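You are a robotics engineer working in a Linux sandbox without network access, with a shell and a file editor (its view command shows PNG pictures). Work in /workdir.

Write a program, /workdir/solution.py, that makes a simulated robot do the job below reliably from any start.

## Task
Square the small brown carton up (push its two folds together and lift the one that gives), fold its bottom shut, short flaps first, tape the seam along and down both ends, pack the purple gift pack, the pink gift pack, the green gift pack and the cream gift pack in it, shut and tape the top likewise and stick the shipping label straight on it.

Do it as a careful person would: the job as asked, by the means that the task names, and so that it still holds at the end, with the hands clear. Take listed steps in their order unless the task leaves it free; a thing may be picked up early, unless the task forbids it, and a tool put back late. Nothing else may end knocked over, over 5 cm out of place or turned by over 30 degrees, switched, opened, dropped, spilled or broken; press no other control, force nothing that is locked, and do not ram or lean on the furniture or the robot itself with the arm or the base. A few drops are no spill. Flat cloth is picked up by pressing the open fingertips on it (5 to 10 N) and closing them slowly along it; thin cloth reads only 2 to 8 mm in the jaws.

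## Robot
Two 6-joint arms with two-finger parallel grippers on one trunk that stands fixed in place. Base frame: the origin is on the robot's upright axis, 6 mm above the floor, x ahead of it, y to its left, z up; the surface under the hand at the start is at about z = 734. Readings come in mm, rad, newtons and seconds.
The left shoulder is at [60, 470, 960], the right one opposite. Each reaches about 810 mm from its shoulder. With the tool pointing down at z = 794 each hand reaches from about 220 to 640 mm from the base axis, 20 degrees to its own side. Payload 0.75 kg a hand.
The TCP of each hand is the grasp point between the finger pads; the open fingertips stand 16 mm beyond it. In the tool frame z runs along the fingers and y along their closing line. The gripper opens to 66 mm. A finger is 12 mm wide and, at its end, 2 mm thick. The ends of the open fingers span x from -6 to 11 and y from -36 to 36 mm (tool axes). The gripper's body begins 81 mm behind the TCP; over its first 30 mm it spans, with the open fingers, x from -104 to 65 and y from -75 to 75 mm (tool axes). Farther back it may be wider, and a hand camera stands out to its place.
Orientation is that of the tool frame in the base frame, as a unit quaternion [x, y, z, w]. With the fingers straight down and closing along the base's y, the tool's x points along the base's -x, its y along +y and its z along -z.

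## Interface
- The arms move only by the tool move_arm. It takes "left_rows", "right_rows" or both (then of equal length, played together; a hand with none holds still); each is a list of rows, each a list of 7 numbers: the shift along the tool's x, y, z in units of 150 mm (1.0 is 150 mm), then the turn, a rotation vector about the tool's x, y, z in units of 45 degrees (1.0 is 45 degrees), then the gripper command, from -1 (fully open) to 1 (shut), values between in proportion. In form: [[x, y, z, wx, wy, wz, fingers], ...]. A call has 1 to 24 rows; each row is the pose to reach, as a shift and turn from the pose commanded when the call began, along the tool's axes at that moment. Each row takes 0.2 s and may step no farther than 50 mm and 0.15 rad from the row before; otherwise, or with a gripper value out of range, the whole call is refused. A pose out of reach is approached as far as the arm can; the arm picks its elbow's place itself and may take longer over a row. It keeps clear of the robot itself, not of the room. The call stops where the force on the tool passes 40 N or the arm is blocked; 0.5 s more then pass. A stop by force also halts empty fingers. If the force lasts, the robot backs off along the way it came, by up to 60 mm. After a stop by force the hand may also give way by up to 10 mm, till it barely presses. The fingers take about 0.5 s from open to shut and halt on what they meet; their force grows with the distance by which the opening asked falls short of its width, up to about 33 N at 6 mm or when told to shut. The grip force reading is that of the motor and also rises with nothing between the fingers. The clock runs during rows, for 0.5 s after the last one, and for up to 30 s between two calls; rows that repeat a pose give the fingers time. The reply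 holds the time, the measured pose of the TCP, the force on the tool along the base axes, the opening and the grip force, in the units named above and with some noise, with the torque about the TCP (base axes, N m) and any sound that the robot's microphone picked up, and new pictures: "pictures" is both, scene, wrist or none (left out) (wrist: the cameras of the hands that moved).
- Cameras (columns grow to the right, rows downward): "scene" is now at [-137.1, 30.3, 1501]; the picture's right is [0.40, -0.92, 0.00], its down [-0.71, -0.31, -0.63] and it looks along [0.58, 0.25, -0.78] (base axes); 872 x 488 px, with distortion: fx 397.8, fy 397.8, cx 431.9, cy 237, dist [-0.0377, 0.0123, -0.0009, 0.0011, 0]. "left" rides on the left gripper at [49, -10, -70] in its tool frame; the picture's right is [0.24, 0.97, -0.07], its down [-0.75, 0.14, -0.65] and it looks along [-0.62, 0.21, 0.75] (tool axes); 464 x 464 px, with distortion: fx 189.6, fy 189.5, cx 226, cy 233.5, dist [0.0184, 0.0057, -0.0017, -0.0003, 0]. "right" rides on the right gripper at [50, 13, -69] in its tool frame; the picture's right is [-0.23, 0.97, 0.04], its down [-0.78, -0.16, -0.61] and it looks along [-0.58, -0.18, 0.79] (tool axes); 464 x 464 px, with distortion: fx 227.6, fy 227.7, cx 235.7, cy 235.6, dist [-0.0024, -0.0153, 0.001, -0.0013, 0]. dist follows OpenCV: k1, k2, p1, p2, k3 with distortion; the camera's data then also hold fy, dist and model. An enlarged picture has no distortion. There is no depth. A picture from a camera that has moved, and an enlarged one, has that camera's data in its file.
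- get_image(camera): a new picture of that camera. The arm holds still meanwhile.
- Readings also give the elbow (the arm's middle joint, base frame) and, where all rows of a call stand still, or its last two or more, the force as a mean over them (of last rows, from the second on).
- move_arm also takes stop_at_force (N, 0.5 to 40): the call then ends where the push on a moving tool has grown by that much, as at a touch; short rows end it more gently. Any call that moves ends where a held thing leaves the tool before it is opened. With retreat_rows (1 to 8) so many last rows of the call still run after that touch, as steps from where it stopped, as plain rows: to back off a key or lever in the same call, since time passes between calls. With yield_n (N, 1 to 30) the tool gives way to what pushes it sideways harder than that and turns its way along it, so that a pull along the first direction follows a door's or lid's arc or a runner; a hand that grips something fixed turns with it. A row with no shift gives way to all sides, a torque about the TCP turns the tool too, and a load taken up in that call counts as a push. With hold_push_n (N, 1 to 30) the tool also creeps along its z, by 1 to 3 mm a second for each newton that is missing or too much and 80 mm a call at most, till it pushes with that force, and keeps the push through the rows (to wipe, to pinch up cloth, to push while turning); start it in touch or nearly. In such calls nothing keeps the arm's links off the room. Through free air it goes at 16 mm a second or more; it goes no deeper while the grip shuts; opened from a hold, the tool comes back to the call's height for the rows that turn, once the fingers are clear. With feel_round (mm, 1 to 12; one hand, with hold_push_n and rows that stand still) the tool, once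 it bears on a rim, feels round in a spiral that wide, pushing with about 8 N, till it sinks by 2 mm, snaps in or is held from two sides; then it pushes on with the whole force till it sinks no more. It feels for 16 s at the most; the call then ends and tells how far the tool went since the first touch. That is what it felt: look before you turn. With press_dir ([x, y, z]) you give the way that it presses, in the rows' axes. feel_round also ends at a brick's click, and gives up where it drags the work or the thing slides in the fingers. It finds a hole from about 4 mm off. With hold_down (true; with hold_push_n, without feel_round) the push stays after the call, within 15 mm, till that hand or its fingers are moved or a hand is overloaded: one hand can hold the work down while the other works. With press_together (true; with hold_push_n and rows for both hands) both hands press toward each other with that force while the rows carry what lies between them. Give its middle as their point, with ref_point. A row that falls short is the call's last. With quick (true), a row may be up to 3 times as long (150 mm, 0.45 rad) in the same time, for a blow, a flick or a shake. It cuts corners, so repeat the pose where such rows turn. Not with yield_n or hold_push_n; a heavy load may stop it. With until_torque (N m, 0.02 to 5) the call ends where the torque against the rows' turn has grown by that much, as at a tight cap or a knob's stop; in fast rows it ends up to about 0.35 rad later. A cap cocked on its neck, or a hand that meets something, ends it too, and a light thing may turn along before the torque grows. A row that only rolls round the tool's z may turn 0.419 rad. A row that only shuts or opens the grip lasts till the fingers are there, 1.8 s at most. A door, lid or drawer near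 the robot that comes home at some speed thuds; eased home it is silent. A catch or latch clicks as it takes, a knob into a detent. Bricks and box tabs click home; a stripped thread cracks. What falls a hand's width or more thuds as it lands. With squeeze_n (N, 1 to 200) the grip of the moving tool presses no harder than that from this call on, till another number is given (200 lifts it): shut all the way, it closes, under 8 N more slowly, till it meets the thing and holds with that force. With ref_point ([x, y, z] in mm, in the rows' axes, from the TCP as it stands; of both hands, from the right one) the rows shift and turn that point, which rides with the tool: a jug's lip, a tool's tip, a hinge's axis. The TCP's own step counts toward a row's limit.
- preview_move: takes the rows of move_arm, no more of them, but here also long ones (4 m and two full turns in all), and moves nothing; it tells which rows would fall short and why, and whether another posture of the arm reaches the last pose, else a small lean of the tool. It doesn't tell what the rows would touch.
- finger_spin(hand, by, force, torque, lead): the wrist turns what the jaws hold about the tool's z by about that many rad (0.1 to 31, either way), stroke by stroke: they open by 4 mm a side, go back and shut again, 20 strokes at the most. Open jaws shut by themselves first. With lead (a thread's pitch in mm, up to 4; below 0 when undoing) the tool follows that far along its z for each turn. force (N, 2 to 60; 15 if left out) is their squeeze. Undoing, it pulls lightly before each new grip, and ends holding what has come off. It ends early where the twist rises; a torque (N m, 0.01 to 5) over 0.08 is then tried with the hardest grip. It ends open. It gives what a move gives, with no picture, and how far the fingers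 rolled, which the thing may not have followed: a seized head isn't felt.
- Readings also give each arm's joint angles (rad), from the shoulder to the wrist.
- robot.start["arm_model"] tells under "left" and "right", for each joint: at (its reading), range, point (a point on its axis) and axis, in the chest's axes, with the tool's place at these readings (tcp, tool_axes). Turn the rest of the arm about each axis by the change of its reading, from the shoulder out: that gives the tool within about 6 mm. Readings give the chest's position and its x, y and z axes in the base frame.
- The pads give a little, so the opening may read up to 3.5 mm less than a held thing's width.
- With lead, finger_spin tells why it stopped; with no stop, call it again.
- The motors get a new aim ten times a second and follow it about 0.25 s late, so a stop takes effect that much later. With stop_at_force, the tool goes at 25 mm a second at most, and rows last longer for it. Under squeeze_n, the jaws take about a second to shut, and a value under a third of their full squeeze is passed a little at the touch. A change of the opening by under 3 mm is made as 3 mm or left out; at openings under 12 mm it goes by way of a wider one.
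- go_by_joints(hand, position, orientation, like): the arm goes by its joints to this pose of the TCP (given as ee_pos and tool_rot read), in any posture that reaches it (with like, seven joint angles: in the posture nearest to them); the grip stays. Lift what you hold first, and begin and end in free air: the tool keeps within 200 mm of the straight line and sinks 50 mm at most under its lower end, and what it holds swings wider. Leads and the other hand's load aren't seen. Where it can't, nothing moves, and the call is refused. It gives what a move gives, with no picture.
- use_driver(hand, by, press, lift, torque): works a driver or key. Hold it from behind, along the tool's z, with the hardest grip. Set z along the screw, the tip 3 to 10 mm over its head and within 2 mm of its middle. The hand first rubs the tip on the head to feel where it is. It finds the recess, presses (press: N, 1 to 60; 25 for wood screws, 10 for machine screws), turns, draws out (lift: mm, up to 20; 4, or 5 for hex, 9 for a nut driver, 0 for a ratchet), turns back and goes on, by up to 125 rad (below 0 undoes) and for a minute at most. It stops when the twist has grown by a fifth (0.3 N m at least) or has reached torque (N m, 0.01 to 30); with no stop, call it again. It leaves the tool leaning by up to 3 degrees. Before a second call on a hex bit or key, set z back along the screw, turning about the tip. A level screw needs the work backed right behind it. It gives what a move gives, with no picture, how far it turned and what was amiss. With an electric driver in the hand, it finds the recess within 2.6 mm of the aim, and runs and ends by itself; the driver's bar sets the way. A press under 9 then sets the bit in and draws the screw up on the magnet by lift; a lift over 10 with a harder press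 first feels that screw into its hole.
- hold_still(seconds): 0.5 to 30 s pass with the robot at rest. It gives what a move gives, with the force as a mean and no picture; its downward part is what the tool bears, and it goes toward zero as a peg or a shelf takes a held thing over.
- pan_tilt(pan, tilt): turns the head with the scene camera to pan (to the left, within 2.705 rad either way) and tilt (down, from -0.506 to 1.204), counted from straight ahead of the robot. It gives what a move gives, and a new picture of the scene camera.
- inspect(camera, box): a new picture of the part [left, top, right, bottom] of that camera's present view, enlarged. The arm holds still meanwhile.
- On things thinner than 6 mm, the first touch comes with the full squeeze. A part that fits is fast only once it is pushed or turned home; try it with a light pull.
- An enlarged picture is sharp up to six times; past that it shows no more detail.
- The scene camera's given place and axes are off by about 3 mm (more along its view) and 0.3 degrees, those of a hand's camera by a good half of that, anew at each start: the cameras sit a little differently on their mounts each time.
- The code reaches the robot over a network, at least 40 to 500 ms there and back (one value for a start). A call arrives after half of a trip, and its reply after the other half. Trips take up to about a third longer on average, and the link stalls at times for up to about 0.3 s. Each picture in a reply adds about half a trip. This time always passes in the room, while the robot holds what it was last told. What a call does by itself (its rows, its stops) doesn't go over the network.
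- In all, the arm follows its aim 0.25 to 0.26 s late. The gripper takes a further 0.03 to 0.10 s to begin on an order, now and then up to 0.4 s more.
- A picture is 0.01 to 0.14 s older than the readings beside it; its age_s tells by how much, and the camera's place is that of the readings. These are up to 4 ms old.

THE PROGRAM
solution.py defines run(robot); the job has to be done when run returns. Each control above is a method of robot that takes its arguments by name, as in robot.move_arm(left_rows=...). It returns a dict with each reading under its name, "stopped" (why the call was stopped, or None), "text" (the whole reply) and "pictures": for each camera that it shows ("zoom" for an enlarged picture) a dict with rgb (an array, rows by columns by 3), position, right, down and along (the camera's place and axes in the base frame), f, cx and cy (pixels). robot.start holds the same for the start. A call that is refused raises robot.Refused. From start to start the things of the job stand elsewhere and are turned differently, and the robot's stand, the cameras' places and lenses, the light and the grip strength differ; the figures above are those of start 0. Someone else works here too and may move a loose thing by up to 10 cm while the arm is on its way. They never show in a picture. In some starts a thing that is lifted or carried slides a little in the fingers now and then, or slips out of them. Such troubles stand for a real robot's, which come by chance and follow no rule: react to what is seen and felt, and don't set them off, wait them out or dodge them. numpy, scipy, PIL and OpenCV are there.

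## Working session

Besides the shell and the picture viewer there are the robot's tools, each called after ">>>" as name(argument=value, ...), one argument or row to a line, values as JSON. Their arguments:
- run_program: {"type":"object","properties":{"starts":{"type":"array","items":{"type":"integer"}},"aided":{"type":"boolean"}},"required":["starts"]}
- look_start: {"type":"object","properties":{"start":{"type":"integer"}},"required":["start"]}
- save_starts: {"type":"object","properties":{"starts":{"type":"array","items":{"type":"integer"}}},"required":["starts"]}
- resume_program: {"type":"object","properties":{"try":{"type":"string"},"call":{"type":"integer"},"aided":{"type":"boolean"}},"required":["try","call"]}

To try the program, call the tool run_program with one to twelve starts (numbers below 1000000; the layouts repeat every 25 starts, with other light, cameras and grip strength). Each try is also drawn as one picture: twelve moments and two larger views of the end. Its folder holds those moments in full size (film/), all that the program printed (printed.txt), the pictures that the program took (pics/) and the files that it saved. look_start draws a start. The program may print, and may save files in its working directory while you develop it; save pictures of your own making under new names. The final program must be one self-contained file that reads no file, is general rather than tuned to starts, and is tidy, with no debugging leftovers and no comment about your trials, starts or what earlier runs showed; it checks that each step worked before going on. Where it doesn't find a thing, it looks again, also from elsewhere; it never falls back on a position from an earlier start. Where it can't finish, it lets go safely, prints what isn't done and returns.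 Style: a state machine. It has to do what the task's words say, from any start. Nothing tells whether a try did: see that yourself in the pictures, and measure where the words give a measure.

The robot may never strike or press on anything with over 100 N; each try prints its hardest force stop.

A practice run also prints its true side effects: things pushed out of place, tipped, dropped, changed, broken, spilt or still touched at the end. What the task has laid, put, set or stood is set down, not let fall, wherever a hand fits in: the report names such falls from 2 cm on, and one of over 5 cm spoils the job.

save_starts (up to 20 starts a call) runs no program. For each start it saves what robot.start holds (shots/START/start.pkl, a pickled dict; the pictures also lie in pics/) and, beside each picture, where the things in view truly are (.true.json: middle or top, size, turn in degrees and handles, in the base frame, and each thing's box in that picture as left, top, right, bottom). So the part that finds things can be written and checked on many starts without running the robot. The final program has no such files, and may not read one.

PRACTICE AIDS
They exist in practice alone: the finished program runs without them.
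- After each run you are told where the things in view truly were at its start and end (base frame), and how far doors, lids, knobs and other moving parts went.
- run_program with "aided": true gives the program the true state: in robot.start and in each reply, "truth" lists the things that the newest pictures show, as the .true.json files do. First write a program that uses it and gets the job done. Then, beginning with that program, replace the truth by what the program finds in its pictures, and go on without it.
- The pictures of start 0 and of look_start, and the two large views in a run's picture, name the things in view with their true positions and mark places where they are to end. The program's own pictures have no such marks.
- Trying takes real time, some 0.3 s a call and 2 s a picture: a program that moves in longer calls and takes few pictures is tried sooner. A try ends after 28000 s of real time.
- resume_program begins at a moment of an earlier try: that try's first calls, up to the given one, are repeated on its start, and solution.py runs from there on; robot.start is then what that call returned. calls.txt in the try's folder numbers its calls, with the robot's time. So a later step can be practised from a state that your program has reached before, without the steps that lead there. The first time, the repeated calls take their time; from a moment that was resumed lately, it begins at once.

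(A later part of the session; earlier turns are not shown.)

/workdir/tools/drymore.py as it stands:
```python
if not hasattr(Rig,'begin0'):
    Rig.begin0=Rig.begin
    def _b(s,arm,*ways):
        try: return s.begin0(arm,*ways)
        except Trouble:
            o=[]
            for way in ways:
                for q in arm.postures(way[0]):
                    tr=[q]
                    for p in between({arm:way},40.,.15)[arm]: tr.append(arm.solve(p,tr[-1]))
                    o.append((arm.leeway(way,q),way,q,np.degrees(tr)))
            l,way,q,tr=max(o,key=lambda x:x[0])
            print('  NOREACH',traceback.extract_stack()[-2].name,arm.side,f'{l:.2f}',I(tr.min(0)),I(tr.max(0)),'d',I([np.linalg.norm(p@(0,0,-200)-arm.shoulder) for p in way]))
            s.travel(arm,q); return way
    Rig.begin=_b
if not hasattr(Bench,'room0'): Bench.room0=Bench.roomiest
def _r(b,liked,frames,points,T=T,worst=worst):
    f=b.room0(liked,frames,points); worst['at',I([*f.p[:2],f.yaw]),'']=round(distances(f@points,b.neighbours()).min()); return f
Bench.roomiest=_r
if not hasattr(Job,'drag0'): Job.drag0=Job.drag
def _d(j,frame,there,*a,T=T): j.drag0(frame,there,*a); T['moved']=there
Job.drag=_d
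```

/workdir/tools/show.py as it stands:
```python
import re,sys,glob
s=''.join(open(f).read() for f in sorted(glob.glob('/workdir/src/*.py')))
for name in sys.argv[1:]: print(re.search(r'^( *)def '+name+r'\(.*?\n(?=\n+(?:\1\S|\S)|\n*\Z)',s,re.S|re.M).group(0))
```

```bash
cd /workdir && sed -n 520,828p src/g_job.py
```

```text
    def gun_hand(self, x, y, z, slope):
        """The hand with the gun's roller at a place in the seam's frame, and the handle at a slope."""
        return self.bench.carton.seam @ Pose.placing(Gun.ROLLER, (x, y, z), aim(-Y, x=X * cos(slope) - Z * sin(slope))) @ self.gun_grip

    def roll(self, *steps, mm=4.0, onward=True):
        """Take the gun through these steps; gives what was heard."""
        self.rig.heard = ""
        self.rig.move({self.right: [self.gun_hand(*step) for step in steps]}, mm=mm, rad=min(0.08, mm / 100), onward=onward)
        return self.rig.heard

    def press_roller(self, pried, steps):
        """Go through the steps till the gun's handle pries the jaws open by so many mm; gives the last one."""
        for step in steps:
            self.roll(step)
            if self.right.width >= self.gun_width + pried:
                break
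        return step

    def lay_tape(self):
        """Roll the tape up the far end, along the seam and down the near end, and tip the gun to cut it."""
        rig, left, carton = self.rig, self.left, self.bench.carton
        self.again = self.take_gun
        for pried in (0.35, 1.0):
            self.roll((162, -60, 6, 88), (160, 0, -34, 90), (158, 0, -62, 91), mm=12, onward=False)
            far = self.press_roller(pried, [(x, 0, -62, 91) for x in range(112, 91, -4)])[0]
            if "rip" in self.roll((far, 0, -16, 90)):
                break
            self.roll((165, 0, -14, 88), (165, -60, 30, 88), mm=12)
        else:
            raise Trouble("the tape did not take")
        self.roll((106, 0, 0, 82), (104, 0, -8, 60), (98, 0, -20, 45), (43, 0, -21, 45))
        aside = carton.poke(90, 36, 0, 65)
        rig.move({left: [left.pose.shifted(15 * Z), aside.shifted(15 * Z), aside.shifted(-3 * Z)]}, mm=8)
        rig.press(left, 20)
        self.roll((-40, 0, -21, 45), (-112, 0, -21, 38), (-135, 0, -18, 33), (-150, 0, -16, 29))
        near = self.press_roller(1.3, [(-126, 0, -15, 29), (-116, 0, -9, 29), *[(x, 0, -4, 29) for x in range(-111, -95, 4)]])[0]
        self.roll((near, 0, -40, 29))
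        for slope in (38, 44, 50, 56):
            if "snap" in self.roll((near - 6, 0, -45, slope)):
                break
        self.roll((-160, 0, -45, 45), (-178, 0, 10, 45), mm=6)
        self.roll((-185, -30, 45, 60), (-100, -200, 60, 75), mm=12)
        return self.put_gun_back

    def lay_gun_down(self):
        rig, right = self.rig, self.right
        way, _, joints = self.gun_way(self.gun_home)
        rig.travel(right, joints)
        rig.move({right: way[:1:-1]}, mm=10, rad=0.08)
        right.held, right.load = [], 0.0
        rig.fingers([right], opening(40))
        rig.move({right: [way[1], way[0].shifted(40 * Z)]}, mm=20)
        self.bench.gun = self.gun_home

    def put_gun_back(self):
        self.again = self.check_gun_back
        self.lay_gun_down()
        self.rig.move({self.left: [self.left.pose.shifted(40 * Z), self.left.pose.shifted(150 * (Y + Z))]})
        return self.check_gun_back

    def check_gun_back(self):
        self.rig.park(self.left, self.right)
        self.bench.see_gun()
        shift, angle = self.bench.gun.gap(self.gun_home)
        if shift > 35 or angle > 0.35:
            self.grasp_gun()
            raise Trouble("the tape gun was not back in its place")
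        return self.check_tape

    def check_tape(self):
        """The tape has to cover the whole seam and reach well down both ends."""
        bench = self.bench
        view, down = self.eyes.close(bench.carton.blocks()), range(12, 38, 5)
        taped = find_carton([view], replace(bench.carton, upper=(90,) * 4, tape=(0, 0)), 24, ())
        sprung = find_carton([view], replace(bench.carton, upper=(90, 90, 50, 50), tape=()), 24, (2, 3, 3))
        carton = bench.see_carton(max(taped, sprung, key=lambda found: found[1])[0])
        seam = find_tape(view, carton.seam, range(-110, 111, 5)).all(1)
        if seam.mean() < 0.25:
            self.again = self.fold_top_short_flaps if carton.lower else self.turn_carton
            raise Trouble("no tape holds the long flaps down")
        carton = bench.see_carton(replace(carton, upper=(90,) * 4, tape=(0, 0)))
        near, far = (carton.seam @ Pose(123.5 * way * X, aim(way * X, x=-Z)) for way in (-1, 1))
        near = find_tape(view, near, down).any(1)
        far = find_tape(self.look(self.right, far @ (-90, -30, 110), far @ (25, 0, 0)), far, down).any(1)
        self.rig.park(self.right)
        self.again = self.hold_lid
        if seam.mean() < 0.92 or min(near.mean(), far.mean()) < 0.8:
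            raise Trouble(f"tape covers {seam.mean():.0%} of the seam, {near.mean():.0%} and {far.mean():.0%} of the ends")
        self.tick("shut and tape its top" if carton.lower else "shut and tape its bottom")
        return self.clear_feeder if carton.lower else self.flip_carton

    # ------------------------------------------------------------ packing

    def flip_carton(self):
        """Hold the carton between both hands' tips and roll it over."""
        rig, bench = self.rig, self.bench
        carton = bench.see_carton()
        self.again = self.check_flipped

        def tip(side, out, lift, roll, frame=carton.frame):
            ahead = -side * X * cos(10) - Z * sin(10)
            axes = turn(ahead, -side * (roll + 55)) @ aim(ahead, x=Z)
            return frame @ Pose.placing(TIP, (side * (89 + out), 0, lift - 27), axes)

        bulk = [tip(side, out, -28, 180, Pose()) @ self.left.points(0) for side in (1, -1) for out in (-10, 20)]
        bulk.append(lattice([box((-89, 89), (-124, 124), (-120, -120))]))
        there = bench.roomiest(carton.frame, [carton.frame.shifted(by) for by in grid(40, 50, 10)], np.concatenate(bulk))
        over = [(-17, 0, 0), *[(-17, 78, roll) for roll in range(0, 181, 45)], (-17, 30, 180, there), (-17, -31, 180, there)]
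        rig.fingers(rig.arms, SHUT)
        for arm, way in self.both(tip, (50, 60, 0), *over).items():
            rig.begin(arm, way)
        rig.move(self.both(tip, (12, 0, 0)), mm=20)
        rig.settle({self.left: tip(1, 12, 0, 0), self.right: tip(-1, 12, 0, 0)}, 3)
        rig.move(self.both(tip, *over), mm=10, rad=0.1)
        bench.carton = replace(carton, frame=there)
        rig.move(self.both(tip, (15, -28, 180, there), (50, 100, 180, there)), mm=10)
        return self.check_flipped

    def check_flipped(self):
        bench = self.bench
        self.again = self.flip_carton
        frame = bench.carton.frame
        self.rig.park(self.left, self.right)
        bench.see_carton(Carton(level(*frame.p[:2], bench.table + Carton.LID, frame.yaw), 180 - bench.carton.corner, lower=90.0))
        return self.spread_flaps

    def spread_flaps(self):
        """Bend both long flaps outward to make room for the hand, and bring the carton within its reach."""
        rig = self.rig
        carton, there = self.bench.see_carton(loose=(2, 3)), self.station(self.UPRIGHT)
        rig.fingers(rig.arms, opening(45))
        ways = {}
        for arm, side, fold in ((self.left, "back", carton.upper[3]), (self.right, "front", carton.upper[2])):
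            steps = [(0, fold, 125), (0, fold, 50), *[(k / 4, fold - (65 + fold) * k / 4, 50) for k in (1, 2, 3, 4)],
                     (1, -49, 50), (1, -32, 50), (1, -32, 125)]
            ways[arm] = rig.begin(arm, *([replace(carton, frame=carton.frame.toward(there.frame, part)).pinch(side, 0, out, facing, lean, bend)
                                          for part, bend, out in steps] for lean in (0, -10, 10, -20, 20) for facing in (1, -1)))
        rig.move({arm: way[1] for arm, way in ways.items()}, mm=15)
        rig.fingers(rig.arms, SHUT)
        self.check_pinch(*rig.arms)
        self.bench.carton = there.folded({2: -28, 3: -28})
        rig.move({arm: way[2:-1] for arm, way in ways.items()}, mm=6)
        rig.fingers(rig.arms, OPEN)
        rig.move({arm: way[-1] for arm, way in ways.items()}, mm=15)
        rig.park(*rig.arms)
        if max(self.bench.see_carton(loose=(2, 3)).upper[2:]) > -18:
            raise Trouble("the long flaps do not stay spread")
        return self.pack_gift if self.bench.packs else self.fold_top_short_flaps

    def pack_grasp(self, top):
        """The best way to take a pack: the hand in the pack's frame, and its way down."""
        bench, left, height = self.bench, self.left, self.bench.pack_size[2]
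        near = [Rig.PLATFORM, *bench.carton.blocks()]
        options = []
        for frame in (f for f in (top, top.turned(Z, 180)) if f.R[1, 0] > -0.3):
            for lean, roll in itertools.product(range(12, 43, 6), range(-21, 28, 3)):
                grip = Pose.placing(TIP, (-14, 0, 9 - height), aim(-Z * cos(lean) - X * sin(lean), x=X))
                hand = (frame @ grip).turned(frame.R[:, 0], -roll, frame @ grip @ TIP)
                hand = hand.shifted(Z * max(0, 33 * abs(sin(roll)) - 6) - frame.R[:, 1] * roll / 9)
                stretch = np.linalg.norm(hand @ (0, 0, -left.HAND) + 50 * Z - left.shoulder)
                room = self.rig.clearance(left, [hand, hand.shifted(50 * Z)], near, 66).min()
                liked = np.interp(top.p[0], (480, 560), (0, 6))
                cost = abs(roll - liked) + lean / 2 + 3 * max(0, 12 - room) + 5 * max(0, stretch - 592)
                options.append((cost, grip, [hand.shifted(50 * Z), hand]))
        return min(options, key=lambda option: option[0])[1:]

    def take_pack(self, colour):
        """Lift a pack off the bench; gives the hand in the pack's frame."""
        rig, bench, left = self.rig, self.bench, self.left
        shape, width = Pack.shape(bench.pack_size), bench.pack_size[1]
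        bench.see_pack(colour)
        rig.fingers([left], OPEN)
        rig.begin(left, self.pack_grasp(bench.packs[colour])[1])
        grip, self.way_back = self.pack_grasp(bench.still_there(left, shape, bench.packs[colour]))
        rig.move({left: self.way_back}, mm=8)
        rig.fingers([left], SHUT, squeeze_n=14)
        if not width - 6 < left.width < width + 12:
            raise Trouble(f"the {colour} gift pack is not between the fingers")
        left.held = moved(grip.inverse(), shape)
        rig.move({left: self.way_back[0].shifted(20 * unit(left.shoulder - left.pose.p))}, mm=10)
        return grip

    def pack_gift(self):
        """Take the next pack and lay it in the carton."""
        rig, bench, left = self.rig, self.bench, self.left
        colour = next(c for c in self.SLOTS if c in bench.packs)
        along, layer, roll = self.SLOTS[colour]
        _, width, height = bench.pack_size
        shape = Pack.shape(bench.pack_size)
        carton = bench.see_carton()
        grip = self.take_pack(colour)

        def hand(y, z, tilt=0.0):
            return carton.frame @ Pose((0, y, z + width / 2 * sin(tilt)), turn(X, tilt)) @ grip

        rest = (layer + 1) * height - 45
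        above = hand(0.55 * along, height + 145).turned(carton.frame.R[:, 1], 15)
        rig.travel(left, left.postures(above)[0])
        self.check_unmoved()
        rig.move({left: hand(0.55 * along, height + 65)}, mm=20)
        expected = left.pose @ grip.inverse()
        seen, share = find_held([self.eyes.wrist(left).unprinted(expected.p)], shape, expected, grip.p, (6, 1, 4, 2, 10, 2))
        if share > 0.4:
            grip = Pose(seen.inverse() @ left.pose.p, grip.R)
        rig.move({left: [hand(0.55 * along, height + 65), hand(along, rest + 45, roll), hand(along, rest, roll)]}, mm=8)
        rig.settle({left: hand(along, rest, roll)}, 3)
        if left.width < width - 6:
            raise Trouble(f"the {colour} gift pack has slipped out")
        left.held = []
        rig.fingers([left], max(OPEN, opening(left.width + 9)))
        rig.move({left: [hand(along, rest + 45, roll), hand(0.55 * along, height + 100)]}, mm=15)
        laid = carton.frame @ Pose((0, along, rest))
        share = slide([self.eyes.wrist(left).unprinted(laid.p)], shape, laid, (12, 7, 4, 3))[1]
        rig.move({left: above})
        rig.park(left)
        if share < 0.3 and bench.pack_in(self.eyes.scene(), colour):
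            raise Trouble(f"the {colour} gift pack does not lie in the carton")
        del bench.packs[colour]
        self.tick(f"pack the {colour} gift pack")
        return self.pack_gift if bench.packs else self.fold_top_short_flaps

    def lay_back(self, arm):
        if arm.pose.gap(self.bench.carton.frame)[0] < 140:
            self.rig.move({arm: arm.pose.shifted(Z * (self.bench.table + 220 - arm.pose.p[2]))}, mm=15)
        self.rig.move({arm: self.rig.begin(arm, self.way_back)}, mm=8)

    # ------------------------------------------------------------ labelling

    def clear_feeder(self):
        """Slide the carton away from the label's feeder."""
        carton, there = self.bench.see_carton(), self.station(self.LABELLING)
        self.drag(carton.seam, there.seam, (0, 0, 0), 72, self.check_unmoved)
        self.bench.carton = there
        self.rig.park(self.left, self.right)
        if vec(*self.bench.see_carton().frame.gap(there.frame)) @ (1, 100) > 50:
            raise Trouble("the carton did not slide with the hands")
        return self.take_label

    def take_label(self):
        """Pinch the end of the label that stands out from its feeder, and peel it off."""
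        rig, bench, right = self.rig, self.bench, self.right
        bench.see_label()
        near = [*bench.carton.blocks(), *moved(bench.gun, Gun.BULK)]

        def grip(slope, facing):
            return Pose.placing(TIP, (15 - Label.LENGTH / 2, 0, -3), aim(X * cos(slope) - Z * sin(slope), x=Y * facing))

        def way(label, hand):
            return [label @ hand @ Pose((0, 0, -45)), label @ hand, label @ hand.shifted((-30, 0, 25)), label @ hand.shifted((-90, 0, 160))]

        slopes = [s for s in range(25, 70, 5) if rig.clearance(right, way(bench.label, grip(s, 1)), near, 24).min() > 10] or [70]
        rig.fingers([right], opening(24), squeeze_n=200)
        hand = bench.label.inverse() @ rig.begin(right, *(way(bench.label, grip(s, f)) for s in slopes for f in (1, -1)))[1]
        poses = way(bench.still_there(right, [*Label.EDGE, Label.FEEDER], bench.label), hand)
        rig.move({right: poses[1]}, mm=8)
        rig.settle({right: poses[1]})
        rig.fingers([right], SHUT)
        rig.move({right: poses[2:]}, mm=8)
        if label_stands_out(self.eyes.wrist(right), bench.label) > 0.5:
            raise Trouble("the label is still on its feeder")
        self.label_grip, self.way_back = np.sign(hand.R[1, 0]), poses[:0:-1]
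        right.held = [box((-40, 40), (-50, 50), (0, 115))]
        return self.stick_label

    def stick_label(self):
        """Lay the label down from its free end on, beside the tape, and wipe it on."""
        rig, left, right = self.rig, self.left, self.right
        place = self.bench.see_carton().seam @ self.LABEL_PLACE

        def hand(slope, lift=0.0, back=0.0):
            at = (57 - 99 * cos(slope) - back, 0, 3 + lift + 99 * sin(slope))
            return place @ Pose.placing(TIP, at, aim(X * cos(36) - Z * sin(36), x=Y * self.label_grip))

        def finger(x, lift):
            return place @ Pose.placing((-4, 0, 16), (x, 0, lift), aim(-Y * sin(50) - Z * cos(50), x=Z))

        rig.begin(right, [hand(45, 80), hand(0)])
        self.check_unmoved()
        rig.move({right: hand(45, 25)}, mm=20)
        self.again, right.held = self.check_label, []
        rig.move({right: [hand(slope) for slope in (45, 30, 15, 0)]}, mm=5)
        rig.begin(left, [finger(35, 60), finger(35, 0)])
        rig.move({left: [finger(35, 15), finger(35, -8)]}, mm=6, grip=SHUT)
        rig.move({right: hand(0, 4)}, mm=1, ease=opening(10))
        rig.move({right: [hand(0, 8, 30), hand(0, 60, 80)]}, mm=5)
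        rig.park(right)
        rig.move({left: [finger(*step) for step in ((-54, -8), (-54, 15), (0, 15), (0, -8), (54, -8), (54, 60))]}, mm=6)
        rig.park(left)
        return self.check_label

    def check_label(self):
        """The label has to lie wholly on the lid, and straight."""
        carton = self.bench.see_carton()
        label, share = find_stuck_label(self.eyes.close(carton.blocks()[:4]), carton.seam @ self.LABEL_PLACE)
        if share < 0.5:
            self.again = self.take_label
            raise Trouble("the label is not on the carton")
        label = carton.seam.inverse() @ label
        if abs(label.yaw) < 8 and abs(label.p[1]) + Label.WIDTH / 2 < Carton.SHORT / 2 + 5:
            self.tick("stick the label on")
        return None

    def tick(self, item):
        if item in self.to_do:
            self.to_do.remove(item)


def run(robot):
    Job(robot).run()
```

```bash
cd /workdir && cat src/b_arms.py && cat src/d_things.py
```

```text
# ---------------------------------------------------------------- arms

class Trouble(Exception):
    """A step did not work."""


class Arm:
    """One arm: its kinematics, the zero errors and the lag of its joints, and its commanded pose."""

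    UPPER, FORE, HAND, CROOK = 305.8, 300.0, 199.7, 0.1959
    LOW = vec(-3.05, -1.81, 0.22, -3.05, -1.83, -3.05)
    HIGH = vec(3.05, 1.22, 3.10, 3.05, 2.19, 3.05)
    LAG = vec(0.004, 0.001, 0.001, 0.004, 0.005, 0.004)
    SOFT = vec(0.0, 5.5, 3.0, 15.0, 10.0, 40.0) * 1e-6
    PARKED = vec(0, -0.45, 1.95, 0, 1.64, 0)
    BODY = [box((-35, 20), (-75, 75), (-105, -81)), box((20, 64), (-24, 24), (-105, -67)),
            box((-110, -35), (-22, 22), (-134, -92)), box((-30, 30), (-30, 30), (-228, -105))]
    BODY_POINTS = lattice(BODY)
    FINGER_EDGE = np.array([(13.7, 43.7, -4), (10.1, 33.6, 16), (0.3, 33.1, 16), (-16.3, 37.7, -30)])

    def __init__(self, side, reply):
        self.side = side
        sign = -1.0 if side == "left" else 1.0
        self.signs = vec(sign, 1, 1, sign, 1, sign)
        self.shoulder = vec(60, -470 * sign, 960)
        self.zero = np.zeros(6)
        self.camera_offset = np.zeros(3)
        self.grip, self.load, self.held = OPEN, 0.0, []
        self.read(reply)
        self.command = self.goal = self.reading
        self.astray = False

    def read(self, reply):
        quaternion = reply[self.side + "_tool_rot"]
        self.reading = Pose(reply[self.side + "_ee_pos"], Rotation.from_quat(quaternion).as_matrix())
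        self.motors = self.solve(self.reading, np.delete(reply[self.side + "_joint angles"], 2))
        self.force = np.array(reply[self.side + "_force"])
        self.torque = np.array(reply[self.side + "_wrist_torque"])
        self.width = reply[self.side + "_width"]

    @property
    def joints(self):
        return self.motors + self.zero

    @property
    def pose(self):
        return self.forward(self.joints)

    def chain(self, joints):
        """The frames of the upper arm, the forearm, the wrist and the tool."""
        q = joints * self.signs
        waist = from_rotvec(Z * q[0])
        upper = Pose(self.shoulder, waist @ from_rotvec(Y * (q[1] + self.CROOK)))
        fore = Pose(upper @ (0, 0, self.UPPER), waist @ from_rotvec(Y * (q[1] + q[2])) @ from_rotvec(Z * q[3]))
        wrist = fore @ Pose((0, 0, self.FORE), from_rotvec(Y * q[4]))
        return upper, fore, wrist, wrist @ Pose((0, 0, self.HAND), from_rotvec(Z * q[5]))

    def forward(self, joints):
        return self.chain(joints)[-1]

    def finger_blocks(self):
        steps = (((-12, 18), 11, 14), ((-34, -12), 19, 34), ((-77, -34), 30, 54))
        inner = self.width / 2 + 1
        return moved(self.pose, [box((-x, x), (k * inner, k * (inner + y)), zs) for zs, x, y in steps for k in (1, -1)])

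    def blocks(self):
        """Cuboids that hold the whole arm."""
        upper, fore, _, tool = self.chain(self.joints)
        half = self.width / 2
        hand = [box((-10, 18), (-half - 14, half + 14), (-8, 22)), box((-30, 30), (-half - 36, half + 36), (-81, -8))]
        hand += [solid * np.r_[1 + 6 / np.linalg.norm(solid[:, :3], axis=0), 1] for solid in self.BODY]
        return [*moved(upper, box((-55, 55), (-50, 50), (-130, 345))),
                *moved(fore, box((-42, 42), (-48, 48), (-40, 325))), *moved(tool, hand)]

    def points(self, width):
        """Points of the hand and of what it holds, in the tool's frame."""
        rims = ((0, 2, 16), (10, 2, 16), (-8, 12, -5), (14, 12, -5), (-17, 22, -30), (20, 22, -30), (0, 36, -60))
        fingers = [(x, side * (width / 2 + y), z) for x, y, z in rims for side in (1, -1)]
        return np.concatenate([self.BODY_POINTS, fingers, *([lattice(self.held)] if self.held else [])])

    def droop(self, joints):
        """How far the joints sag under the arm's weight and its load, and how far friction holds them back."""
        upper, fore, wrist, tool = self.chain(joints)
        axes = np.array([Z, upper.R[:, 1], upper.R[:, 1], fore.R[:, 2], fore.R[:, 1], tool.R[:, 2]])
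        origins = np.array([upper.p, upper.p, fore.p, wrist.p, wrist.p, wrist.p])

        def levers(point):
            return np.cross(axes, point - origins)[:, 2] * self.signs * self.SOFT

        own = (4.5 * levers(wrist.p) + 3.6 * levers(tool.p)) * vec(1, 1, 0.8, 0.2, 0.2, 0)
        held = self.load * levers(tool @ (-60, 0, 20))
        return 0.85 * own + held, self.LAG + 0.9 * np.abs(own) + 0.25 * np.abs(held)

    def postures(self, pose):
        """The joint angles for a pose, with the wrist bent either way."""
        w = pose.p - self.HAND * pose.R[:, 2] - self.shoulder
        a, b = self.UPPER, self.FORE
        bend = math.acos(np.clip((w @ w - a * a - b * b) / (2 * a * b), -1, 1))
        lean = math.atan2(math.hypot(w[0], w[1]), w[2]) - math.atan2(b * math.sin(bend), a + b * math.cos(bend))
        base = [math.atan2(w[1], w[0]), lean - self.CROOK, bend + self.CROOK]
        M = (from_rotvec(Z * base[0]) @ from_rotvec(Y * (lean + bend))).T @ pose.R
        wrist = vec(math.atan2(M[1, 2], M[0, 2]), math.acos(np.clip(M[2, 2], -1, 1)), math.atan2(M[2, 1], -M[2, 0]))
        flipped = wrapped(vec(wrist[0] + math.pi, -wrist[1], wrist[2] + math.pi), 2 * math.pi)
        return [np.r_[base, q] * self.signs for q in (wrist, flipped)]

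    def solve(self, pose, near):
        """The joint angles for a pose, in the posture nearest to `near`."""
        both = [near + wrapped(q - near, 2 * math.pi) for q in self.postures(pose)]
        return min(both, key=lambda q: np.abs(q - near).sum())

    def leeway(self, way, joints):
        """How far (rad) the joints stay from their ends, and the wrist from straight, on a way that begins so."""
        track = [joints]
        for pose in between({self: way}, 40.0, 0.15)[self]:
            track.append(self.solve(pose, track[-1]))
        track = np.array(track) - self.zero
        jerk = np.abs(np.diff(track, axis=0)).max(initial=0.0)
        bend = track[:, 2].min() + self.zero[2] - self.LOW[2]
        return min((track - self.LOW).min(), (self.HIGH - track).min(), np.abs(track[:, 4]).min() - 0.15, 1.0 - jerk, bend)

    def commands(self, poses, start=None):
        """Poses to command so that the lagging joints pass through the given ones."""
        q = self.solve(start or self.pose, self.joints)
        lead = self.solve(self.command, self.motors) + self.zero - q
        out = []
        for pose in poses:
            step = self.solve(pose, q) - q
            q = q + step
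            sag, lag = self.droop(q)
            full = sag + np.sign(step) * lag
            lead = sag + (lead - sag) * np.exp(-np.abs(step).max() / 0.08)
            span = np.where((full - lead) * step > 0, 0.004, 0.05)
            lead = lead + (full - lead) * (1 - np.exp(-np.abs(step) / span))
            out.append(self.forward(q - self.zero + lead))
        return out

    def rows(self, commands, grips):
        back = self.command.inverse()
        steps = [back @ pose for pose in commands]
        return [[*(s.p / 150).tolist(), *(rotvec(s.R) / (math.pi / 4)).tolist(), float(g)] for s, g in zip(steps, grips)]

    def halted(self, on_line, commands):
        """Work out what is commanded after a stop."""
        self.command = self.reading
        if on_line and len(commands) > 1:
            along = commands[-1].p - commands[-2].p
            part = (self.reading.p - commands[-1].p) @ along / max(along @ along, 1e-6)
            self.command = commands[-1].shifted(part * along)


def opening(width):
    """The gripper command for this many millimetres."""
    return 1 - width / 33


class Rig:
    """The robot's controls, in terms of poses in the base frame. `obstacles()` gives cuboids to keep clear of."""

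    PLATFORM = box((-100, 178), (-800, 800), (780, 833))

    def __init__(self, robot, obstacles):
        self.robot, self.obstacles = robot, obstacles
        self.arms = self.left, self.right = Arm("left", robot.start), Arm("right", robot.start)
        self.heard = ""

    def call(self, name, **arguments):
        try:
            reply = getattr(self.robot, name)(**arguments)
        except self.robot.Refused as refusal:
            raise Trouble(f"the robot refused: {refusal}") from refusal
        if "left_ee_pos" in reply:
            for arm in self.arms:
                arm.read(reply)
        self.heard += "".join(re.findall("heard:.*", reply["text"]))
        return reply

    def move(self, ways, mm=35.0, rad=0.12, grip=None, onward=False, **options):
        """Move arms through their lists of poses, in step. True if a stop that was asked for ended it.

        With `onward` a way begins at the last goal and not where the arm is, so a push is kept up."""
        ways = {arm: [arm.goal if onward else arm.pose, *(way if isinstance(way, list) else [way])] for arm, way in ways.items()}
        for arm, way in ways.items():
            arm.goal, arm.grip = way[-1], arm.grip if grip is None else grip
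        return self.play({arm: arm.commands(track, ways[arm][0]) for arm, track in between(ways, mm, rad).items()}, **options)

    def play(self, commands, ease=None, **options):
        """Send commanded poses as rows, split so that no row and no call is too long. `ease` is the grip at the end."""
        tracks = between({arm: [arm.command, *poses] for arm, poses in commands.items()}, 45.0, 0.14)
        while any(tracks.values()):
            grips = {arm: np.linspace(arm.grip, arm.grip if ease is None else ease, len(track) + 1)[1:25]
                     for arm, track in tracks.items()}
            rows = {arm.side + "_rows": arm.rows(track[:24], grips[arm]) for arm, track in tracks.items()}
            reply = self.call("move_arm", **rows, **options)
            why = reply["stopped"] or "".join(re.findall(".*out of reach.*", reply["text"]))
            done = int(next(iter(re.findall(r"row (\d+)", why)), 24))
            for arm in self.arms:
                sent = [arm.command, *tracks.get(arm, [])[:done]]
                arm.command, arm.grip = sent[-1], grips.get(arm, [arm.grip])[:done][-1]
                arm.astray |= f"{arm.side} hand out of reach" in reply["text"]
                if reply["stopped"]:
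                    arm.halted("row's line" in why, sent)
            if "row's line" in why:
                return True
            if why and not ("left the tool" in why and not any(arm.held for arm in tracks)):
                raise Trouble(why.split(";")[0])
            tracks = {arm: track[done - bool(why):] for arm, track in tracks.items()}
        return False

    def settle(self, goals, within=1.5):
        """Correct what is left between the arms and their goals."""
        for _ in range(2):
            off = {arm: goal for arm, goal in goals.items() if arm.pose.gap(goal)[0] > within}
            if off:
                self.move(off)

    def fingers(self, arms, grip, **options):
        for arm in arms:
            arm.grip = grip
        self.play({arm: [arm.command] * 3 for arm in arms}, **options)

    def touch(self, arm, by):
        """Go slowly until the tool meets something firm. True if it did."""
        return self.move({arm: arm.pose.shifted(by)}, mm=3.0, stop_at_force=10.0)

    def press(self, arm, newtons):
        """Lean down on what the hand touches."""
        for _ in range(5):
            missing = newtons - arm.force[2]
            if missing > 2:
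                self.play({arm: [arm.command.shifted(-Z * min(8, missing / 2) * k / 3) for k in (1, 2, 3)]})

    def clearance(self, arm, poses, obstacles, width):
        """How far the hand stays from each obstacle on its way through the poses."""
        points = arm.points(width)
        return np.min([distances(pose @ points, obstacles) for pose in [poses[0], *between({arm: poses}, 30.0, 0.2)[arm]]], axis=0)

    def travel(self, arm, joints):
        """Go by the joints, on the shortest of a few routes that keeps clear of everything.

        Rows cannot steer a nearly straight wrist, so the arm swings across such stretches."""
        start = arm.joints
        obstacles = [*self.obstacles(), *(self.right if arm is self.left else self.left).blocks()]

        def drawn_back(q, part):
            return np.r_[q[:3] + part * (arm.PARKED[:3] - q[:3]), q[3:]]

        def room(route):
            return self.clearance(arm, [arm.forward(q) for q in route], obstacles, arm.width)

        wanted = np.minimum(np.minimum(room([start]), room([joints])) - 2, 30)
        routes = []
        for a, b in sorted(itertools.product((0, 0.3, 0.6, 1), repeat=2), key=sum):
            stops = [start, drawn_back(start, a), drawn_back(joints, b), joints]
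            route = [q for p, r in zip(stops, stops[1:]) for q in np.linspace(p, r, math.ceil(np.abs(r - p).max() / 0.09) + 1)[1:]]
            routes.append(((room(route or [joints]) - wanted).min(), route))
            if routes[-1][0] >= 0:
                break
        for straight, leg in itertools.groupby(max(routes, key=lambda r: r[0])[1], lambda q: abs(q[4]) < 0.3):
            if straight:
                self.swing(arm, list(leg)[-1])
            else:
                self.play({arm: arm.commands([arm.forward(q) for q in leg])})
        if arm.astray or np.abs(arm.joints - joints).max() > 0.5:
            self.swing(arm, joints)

    def swing(self, arm, joints):
        """Let the robot take the arm into this posture; after that the commanded pose is known for sure."""
        pose = arm.forward(joints - arm.zero)
        reply = self.call("go_by_joints", hand=arm.side, position=pose.p.tolist(),
                          orientation=Rotation.from_matrix(pose.R).as_quat().tolist(),
                          like=np.insert(joints - arm.zero, 2, 0.0).tolist())
        arm.command, arm.astray = arm.reading if reply["stopped"] else pose, False

    def begin(self, arm, *ways):
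        """Travel to the beginning of the way that suits the arm best, the earlier the better, and give that way."""
        options = [(way, q, arm.leeway(way, q), 0.003 * rank + 0.01 * np.abs(q - arm.joints).sum())
                   for rank, way in enumerate(ways) for q in arm.postures(way[0])]
        options = [option for option in options if option[2] > 0]
        if not options:
            raise Trouble(f"the {arm.side} hand does not reach there")
        way, joints, _, _ = max(options, key=lambda option: min(option[2], 0.25) - option[3])
        self.travel(arm, joints)
        return way

    def park(self, *arms):
        for arm in arms:
            if arm.astray or np.abs(arm.joints - arm.PARKED).max() > 0.1:
                self.travel(arm, arm.PARKED)


# ---------------------------------------------------------------- the things' shapes

@dataclass(frozen=True, eq=False)
class Carton:
    """The carton. Its frame lies amid the walls, y along the long ones, z toward the upper flaps.

    `corner` is the angle between the walls; `upper` tells how far each flap of SIDES is folded in;
    `tape`, where there is some on the lid, how far it lies beside the seam and askew to it."""

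    frame: Pose
    corner: float = 90.0
    upper: tuple = (0.0, 0.0, 0.0, 0.0)
    lower: float = 0.0
    tape: tuple = ()

    LONG, SHORT, CARD, FLAP, SLOT, LID = 240.0, 170.0, 3.5, 86.0, 6.0, 52.3
    SIDES = {"left": 47.0, "right": 47.0, "front": 50.5, "back": 50.5}

    @staticmethod
    def lying(base, corner):
        """The carton as it lies on its front wall; `base` is on the table under that wall's middle."""
        middle = vec(sin(corner), -cos(corner), 0) * Carton.SHORT / 2 + X * Carton.CARD
        return Carton(base @ Pose(R=aim(-X, y=Y)) @ Pose(middle), corner)

    @property
    def seam(self):
        """The frame amid the shut lid, x along the seam."""
        return self.frame @ level(0, 0, self.LID, -90)

    def folded(self, folds):
        return replace(self, upper=tuple(folds.get(index, fold) for index, fold in enumerate(self.upper)))

    def hinge(self, side):
        """The frame of an upper flap's crease: x along it, y inward, z up."""
        across = vec(sin(self.corner), -cos(self.corner), 0)
        sign = 1 if side in ("right", "front") else -1
        if side in ("left", "right"):
            middle, inward = -sign * Y * self.LONG / 2, sign * vec(-across[1], across[0], 0)
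        else:
            middle, inward = -sign * across * self.SHORT / 2, sign * X
        axes = np.column_stack([(inward[1], -inward[0], 0), inward, Z])
        return self.frame @ Pose(middle - inward * self.CARD / 2 + Z * self.SIDES[side], axes)

    def blocks(self):
        """Four upper flaps, four walls and four lower flaps, each in the order of SIDES, and the tape."""
        uppers, walls, lowers = [], [], []
        for (side, height), fold in zip(self.SIDES.items(), self.upper):
            crease = self.hinge(side)
            width = self.SHORT if side in ("left", "right") else self.LONG
            size, out = (width - self.SLOT, self.CARD, self.FLAP), Pose(Z * self.FLAP / 2)
            uppers.append(block(crease @ Pose(R=turn(X, -fold)) @ out, size))
            walls.append(block(crease @ Pose(-Z * height), (width, self.CARD, 2 * height)))
            lowers.append(block(crease @ Pose(-2 * Z * height, turn(X, 180 + self.lower)) @ out, size))
        tape = [block(self.seam @ level(0, self.tape[0], 0, self.tape[1]), (self.LONG + 8, 48, 5))] if self.tape else []
        return uppers + walls + lowers + tape

    def on_flap(self, side, fold, out, along, tip, axes):
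        """The hand with its point `tip` on a flap's outside, `out` mm from the crease; `axes` are in the crease's frame."""
        spot = (along, self.CARD / 2 + out * sin(fold) - self.CARD * cos(fold), out * cos(fold) + self.CARD * sin(fold))
        return self.hinge(side) @ Pose.placing(tip, spot, axes)

    def pinch(self, side, along, out, facing, lean=0.0, fold=0.0):
        """The hand with a flap between its fingers."""
        axes = aim(X * sin(lean) - Z * cos(lean), x=X * facing)
        return self.hinge(side) @ Pose(R=turn(X, -fold)) @ Pose.placing((0, 0, 16), (along, 0, out), axes)

    def pad(self, side, fold, out, along, facing, tilt, lean, width=4.0):
        """The hand with the pad of its outer finger on a flap."""
        axes = turn(X, -tilt) @ aim(X * sin(lean) - Z * cos(lean), x=X * facing)
        return self.on_flap(side, fold, out, along, (0, facing * width / 2, 16), axes)

    def fork(self, side, fold, out, along, facing, slope=None, swing=0.0):
        """The open hand with one finger on a flap; with no slope given, the other backs the wall under it."""
        if slope is None:
            slope = min(75.0, math.degrees(math.acos((out * sin(fold) - self.CARD * cos(fold) + 7.5) / 67)))
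        axes = aim(vec(0, sin(slope), -cos(slope)), x=X * facing) @ turn(Y, swing)
        return self.on_flap(side, fold, out, along, (2, -34 * facing, 16), axes)

    def poke(self, fold, out, along, slope):
        """The shut hand, slanting in from behind, with its tip on the back flap."""
        return self.on_flap("back", fold, out, along, (-4, 0, 16), aim(vec(0, sin(slope), -cos(slope)), x=Z))


class Pack:
    """A gift pack. Its frame lies amid its top, x along it. The tones are counted from white."""

    SIZE = vec(138, 47.5, 35)
    TONES = {"purple": (-0.3, 0.23, -0.34), "pink": (-0.22, 0.48, -0.04),
             "green": (-0.35, -0.48, 0.02), "cream": (-0.12, 0.07, 0.17)}

    @staticmethod
    def shape(size):
        return [block(Pose(-Z * size[2] / 2), size)]


class Gun:
    """The tape gun's shape. Its frame lies amid the roll: x away from the handle, z up as it lies."""

    HEIGHT = 29.0
    ROLLER, RIM, HANDLE = vec(105.5, -60.5, 0), vec(105, -72, -27), vec(-75, -29, -1)
    SHAPE = [box((-189, -61), (-40, -18), (-15, 13)), *loop(circle((0, 0, 24), 54.0, 28)),
             *loop(circle((0, 0, 24), 37.7, 24)), *loop(circle(ROLLER + 25 * Z, 12.5, 8))]
    BULK = [box((-190, -60), (-41, -17), (-16, 16)), box((40, 105), (-60, -20), (-29, 26)), box((93, 118), (-73, -48), (-29, 26)),
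            *(block(level(0, 0, 0, yaw), (108, 45, 58)) for yaw in (0, 45, 90, 135))]
    GRIP = Pose.placing((2, 0, 16), (-76, -29, -15), aim(X * sin(2) - Z * cos(2), y=-Y))
    RED = np.array([*circle((0, 0, 24), 24, 8), *[(x, -29, 15) for x in range(-180, -75, 14)]])


class Label:
    """The label on its feeder. Its frame lies amid the label, x along it and into the feeder."""

    HEIGHT, LENGTH, WIDTH = 75.0, 114.0, 76.0
    EDGE = loop(CORNERS[[0, 2, 6, 4], :3] * (LENGTH / 2, WIDTH / 2, 0))
    FEEDER = box((-24, 82), (-58.5, 58.5), (-HEIGHT, -1))
    WHITE = np.array([(x, y, 0) for x in (-45, -15, 15, 45) for y in (-30, 0, 30)])
    DARK = np.array([*[(x, y, 0) for x in (-5, 25, 55) for y in (-48, 48)], (70, -30, 0), (70, 0, 0), (70, 30, 0)])
```

```bash
cd /workdir && cat src/f_bench.py && python3 tools/show.py slide find_carton find_tape && cat tools/dryall.sh && cat tools/dry2.py | head -120
```

```text
class Bench:
    """What is known of the bench and the things on it. The see_ methods bring it up to date."""

    USUAL_HEIGHT = 738.0
    SIDE_WALL = box((-400, 1000), (600, 700), (600, 1700))

    def __init__(self, eyes):
        self.eyes = eyes
        self.table = self.USUAL_HEIGHT
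        self.white = self.base = self.carton = self.gun = self.label = None
        self.packs, self.pack_size = {}, Pack.SIZE

    def pack_blocks(self):
        return [solid for frame in self.packs.values() for solid in moved(frame, Pack.shape(self.pack_size))]

    def neighbours(self):
        """Cuboids for all that stands round the carton."""
        blocks = [Rig.PLATFORM, self.SIDE_WALL, *self.pack_blocks()]
        if self.gun:
            blocks += moved(self.gun, Gun.BULK)
        if self.label:
            back_row = box((self.label.p[0] + 130, 1200), (-900, 900), (600, self.table + 330))
            blocks += [*moved(self.label, Label.FEEDER), back_row]
        return blocks

    def obstacles(self):
        top = box((100, 1000), (-900, 900), (600, self.table))
        return [top, *self.neighbours(), *(self.carton.blocks() if self.carton else [])]

    def roomiest(self, liked, frames, points):
        """Of the frames, the one nearest to `liked` that keeps these points of it clear of the neighbours."""
        neighbours = self.neighbours()
        return max(frames, key=lambda f: min(12, distances(f @ points, neighbours).min()) - vec(*f.gap(liked)) @ (0.1, 20))

    def see_all(self, measure_table=False):
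        self.see_flat_carton(measure_table)
        self.pack_size = np.median([self.see_pack(colour) for colour in Pack.TONES], axis=0)
        self.see_gun()
        self.see_label()

    def see_flat_carton(self, measure_table=False):
        def finder(view):
            places = grid(180, 240, 10) + (420, 90, self.table)
            for _ in range(3):
                base = find_flat_carton(view, self.white, places)[1]
                numbers, share = fit([self.eyes.close(Carton.lying(base, 2).blocks(), 25)], lambda n: Carton.lying(level(*n), 2).blocks(),
                                     (*base.p, base.yaw), (15, 15, 10 if measure_table else 0.1, 5), (10, 7, 4, 2, 1.2))
                if share > 0.43:
                    return level(*numbers)
                places = places[np.linalg.norm(places - base.p, axis=1) > 30]
            return None

        self.base = self.eyes.seek("flat carton", finder)
        self.carton, self.table = Carton.lying(self.base, 2), self.base.p[2]

    def see_lying_carton(self):
        for reach in (50, 130):
            view = self.eyes.close(Carton.lying(self.base, 25).blocks(), reach)
            base, corner, share = find_lying_carton([view], self.base, reach)
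            if share > 0.4:
                self.base, self.carton = base, Carton.lying(base, corner)
                return
        self.see_flat_carton()

    def see_carton(self, guess=None, loose=(), reach=24):
        guess = guess or self.carton
        carton, share = find_carton([self.eyes.close(guess.blocks(), reach)], guess, reach, loose)
        if share < 0.5:
            farther = find_carton([self.eyes.close(guess.blocks(), 120)], guess, 120, loose)
            carton, share = max((carton, share), farther, key=lambda found: found[1])
        if share < 0.4:
            raise Trouble("the carton does not look as it should")
        self.carton = carton
        return carton

    def pack_in(self, view, colour):
        """The frame and the size of a pack that lies on the bench, or None."""
        places = grid(290, 420, 6) + (490, 230, self.table + self.pack_size[2])
        score, top = find_pack(view.behind(self.carton.blocks()), self.white + Pack.TONES[colour], self.pack_size, places)

        def frame(numbers):
            return level(*numbers[:2], self.table + numbers[5], numbers[2])

        close = self.eyes.close(moved(top, Pack.shape(self.pack_size))).behind(self.carton.blocks()).unprinted(top.p)
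        numbers, share = fit([close], lambda n: moved(frame(n), Pack.shape(n[3:] - 2 * Z)),
                             (*top.p[:2], top.yaw, *self.pack_size), (15, 15, 10, 5, 2, 2), (10, 7, 4, 2, 1.2))
        return (frame(numbers), numbers[3:]) if score > 0.1 and share > 0.4 else None

    def see_pack(self, colour):
        self.packs[colour], size = self.eyes.seek(f"{colour} gift pack", lambda view: self.pack_in(view, colour))
        return size

    def see_gun(self):
        def finder(view):
            score, gun = find_gun(view, grid(250, 300, 6) + (480, -330, self.table + Gun.HEIGHT))
            gun, share = slide([self.eyes.close(moved(gun, Gun.BULK))], Gun.SHAPE, gun, (12, 7, 4, 2, 1.2))
            return gun if score > 0.15 and share > 0.45 else None

        self.gun = self.eyes.seek("tape gun", finder)

    def see_label(self):
        def finder(view):
            score, label = find_label(view, grid(200, 300, 7) + (630, -200, self.table + Label.HEIGHT))
            label, share = slide([self.eyes.close(moved(label, Label.EDGE))], Label.EDGE, label)
            return label if score > 0.3 and share > 0.5 else None

        self.label = self.eyes.seek("shipping label", finder)

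    def still_there(self, arm, shape, frame):
        """Where the hand's own camera sees a thing that should lie at `frame`."""
        found, share = slide([self.eyes.wrist(arm).unprinted(frame.p)], shape, frame, (14, 10, 7, 4, 2, 2))
        if share < 0.35:
            raise Trouble("a thing is no longer where it was")
        return found

def slide(views, shape, frame, reaches=(7.0, 4.0, 2.0, 1.2)):
    """Refine the place and the turn of a rigid thing that stands level."""
    def placed(numbers):
        return frame.turned(Z, numbers[2]).shifted((*numbers[:2], 0))

    numbers, share = fit(views, lambda n: moved(placed(n), shape), (0, 0, 0), (15, 15, 10), reaches)
    return placed(numbers), share

def find_carton(views, guess, reach, loose):
    """A standing carton within `reach` mm of a guess, and the share of its edges found.

    The flaps numbered in `loose` are looked for anew; the others are about as in the guess."""
    view, frame = views[0], guess.frame
    corners = [guess.corner] if abs(guess.corner - 90) < 5 else np.arange(max(8, guess.corner - 30), guess.corner + 31, 5)
    for step in (8, 4) if reach > 30 else (4,):
        turns = round(reach / step / 1.5)
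        found = [(*search(view, replace(guess, frame=Pose(), corner=corner).blocks(), grid(reach, reach, step) + frame.p,
                          frame.yaw + np.arange(-turns, turns + 1) * step / 2.5, step), corner) for corner in corners]
        _, frame, corner = max(found, key=lambda f: f[0])
        reach, corners = 12, [c for c in corners if abs(c - corner) < 9]
    carton = replace(guess, frame=frame, corner=corner)
    for index in loose:
        carton = find_flap(view, carton, index)

    def build(numbers):
        return Carton(level(*numbers[:4]), numbers[4], tuple(numbers[5:9]), guess.lower, tuple(numbers[9:]))

    numbers, share = fit(views, lambda n: build(n).blocks(), (*frame.p, frame.yaw, corner, *carton.upper, *guess.tape),
                         (10, 10, 0.2, 5, 3, 2, 2, 2, 2, 5, 2)[:9 + len(guess.tape)])
    return build(numbers), share

def find_tape(view, face, places):
    """For places along a face's x axis: whether there is tape to the left of it, and whether to the right."""
    spots = face @ np.array([[(x, y, 0) for y in (-60, 60, -7, 7)] for x in places], float)
    warmth = view.at(view.pixels(spots), cv2.GaussianBlur(view.tones, (0, 0), 1.5))[..., 1:].sum(-1)
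    card = np.median(warmth[:, :2], axis=0).max()
    return warmth[:, 2:] > card + 0.25

#!/bin/bash
cd /workdir; export OMP_NUM_THREADS=1 OPENBLAS_NUM_THREADS=1
(python3 tools/dry2.py 0 1 2 3 4 5 > /tmp/d1.txt 2>&1 & python3 tools/dry2.py 6 7 8 9 10 11 > /tmp/d2.txt 2>&1; wait); cat /tmp/d1.txt /tmp/d2.txt | sed -E 's/ [a-z_]+\/[lr]\/swing:| gz[^ ]*//g'
"""kinematic dry run of the whole job on saved layouts, with perception replaced by expectations"""
import sys,tempfile; sys.path.insert(0,'/workdir/dev'); from d import *
def dry(start):
    st=pickle.load(open(f'/workdir/shots/{start}/start.pkl','rb')); T={}
    for f in glob.glob(f'/workdir/runs/*_start{start}/my/00*scene.json')[-1:]: T.update(json.load(open(f)).get('truth',{}))
    for j in (0,25,50):
        for f in glob.glob(f'/workdir/shots/{start%25+j}/pics/*.true.json'): T.update({t['name']:t for t in json.load(open(f))['things']})
    T.setdefault('red tape gun',dict(centre=[450,-420,0],yaw=0)); z=T['small brown carton']['foot_top_z'][0]; out=[]; worst={}
    class Fake:
        Refused=KeyError; start=st; n=0
        def __init__(s): s.a={k:Arm(k,st) for k in('left','right')}
        def rep(s):
            s.n+=1; r=dict(stopped=None,text='time_s',pictures={k:st['pictures'].get(k,st['pictures']['scene']) for k in('scene','zoom','left','right')})
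            for k,a in s.a.items(): r.update({k+'_ee_pos':a.command.p,k+'_tool_rot':Rotation.from_matrix(a.command.R).as_quat(),k+'_joint angles':np.insert(a.motors,2,0),k+'_force':[0,30 if k=='left' else -30,19] if getattr(job.state,'__name__','')!='open_carton' else [0,-12 if (job.bench.base.inverse()@(a.command@TIP))[1]>-280 else -5,19],k+'_width':a.width,k+'_wrist_torque':[0,0,0]})
            return r
        def move_arm(s,**k):
            name=getattr(job.state,'__name__','')
            for n,a in s.a.items():
                c=a.command; real=getattr(job,n)
                for row in k.get(n+'_rows',[]):
                    a.command=c@Pose(np.array(row[:3])*150,from_rotvec(np.array(row[3:6])*math.pi/4)); q=a.solve(a.command,a.motors)
                    if min((q-a.LOW).min(),(a.HIGH-q).min())<0 or np.abs(q-a.motors).max()>1.2: worst[name,n[0],'limit']=I(np.degrees(q))
                    a.motors=q; a.width=max({'stand_carton':8,'take_gun':22,'put_gun_back':22,'lay_tape':22+2*(abs((job.bench.carton.seam.inverse()@a.command@job.gun_grip.inverse()@Gun.ROLLER)[0])<109 if name=='lay_tape' else 0),'pack_gift':job.bench.pack_size[1],'clear_packs':job.bench.pack_size[1],'square_carton':3,'turn_carton':3,'spread_flaps':3}.get(name,0),33-33*row[6])
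                    b=job.bench; obs={'plat':[Rig.PLATFORM],'pack':b.pack_blocks() if 'pack' not in name else [],'gun':moved(b.gun,Gun.BULK) if b.gun and 'gun' not in name else [],'feed':moved(b.label,Label.FEEDER) if b.label else [],'carton':b.carton.blocks() if name in('take_gun','put_gun_back','take_label','check_tape') and n=='right' or name=='pack_gift' and a.command.gap(b.carton.frame)[0]>100 else []}
                    P=a.command@real.points(a.width)
                    if real.load and a.command.p[2]>z+75: worst['gz',name[:3],'']=max(round(abs(a.command.R[2,2]),2),worst.get(('gz',name[:3],''),0))
                    for o,bl in obs.items():
                        d=distances(P,bl).min() if bl else 99
                        if d<8: o+=str([x.lineno for x in traceback.extract_stack() if x.name==name][:1]); worst[name,n[0],o]=min(round(d),worst.get((name,n[0],o),99))
                    if 'stop_at_force' in k and (a.command@TIP)[2]<z: r=s.rep(); r['stopped']="in row 5 row's line"; return r
            r=s.rep(); r['text']='heard: rip' if name=='lay_tape' else ''; return r
        def go_by_joints(s,hand,position,orientation,like=None):
            worst[getattr(job.state,'__name__',''),hand[0],'swing']=''; a=s.a[hand]; a.command=Pose(position,Rotation.from_quat(orientation).as_matrix()); a.motors=a.solve(a.command,np.delete(like,2)); return s.rep()
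        def __getattr__(s,n): return lambda **k:s.rep()
    Arm.droop=lambda s,q:(np.zeros(6),np.zeros(6))
    def flat(b,measure_table=0): t=T['small brown carton']; b.base=T.get('moved') or level(*t['centre'][:2],z,t['yaw']+90); b.table=z; b.carton=Carton.lying(b.base,2)
    def lying(b): b.carton=Carton.lying(b.base,20)
    def carton(b,guess=None,loose=(),**k): b.carton=replace(guess,upper=(90,)*4) if guess and guess.upper[2]==70 else guess or b.carton; return b.carton
    def pack(b,c): t=T[c+' gift pack']; b.packs[c]=b.packs.get(c) or level(*t['centre'][:2],z+t['size'][2],t['yaw']); return t['size']
    def gun(b): t=T['red tape gun']; b.gun=level(*t['centre'][:2],z+29,t['yaw'])@Pose((37,10,0))
    def label(b): t=T['shipping label']; b.label=level(*t['centre'],t['yaw']+90)
    Bench.see_flat_carton,Bench.see_lying_carton,Bench.see_carton,Bench.see_pack,Bench.see_gun,Bench.see_label=flat,lying,carton,pack,gun,label
    h.find_carton=lambda v,g,*a:(g,len(g.tape)); h.label_stands_out=lambda *a:0; h.find_stuck_label=lambda v,p:(p,1); h.find_tape=lambda v,f,p:np.ones((3,2),bool); View.unprinted=lambda v,p:v; h.slide=lambda v,s,f,*a:(f,1); h.find_held=lambda v,s,f,*a:(f,1); h.calibrate=lambda *a:({},np.zeros(3),1); h.camera_offset=lambda *a:np.zeros(3)
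    exec(os.environ.get('DRY',''),globals(),locals())
    if os.path.exists('/workdir/tools/drymore.py'): exec(open('/workdir/tools/drymore.py').read(),globals(),locals())
    f=Fake(); job=Job(f); job.TRIES=1; job.run()
    print(start,f.n,*[f'{a}/{b}/{c}:{v}' for (a,b,c),v in worst.items()],flush=True)
for k in sys.argv[1:] or range(12): dry(int(k))
```

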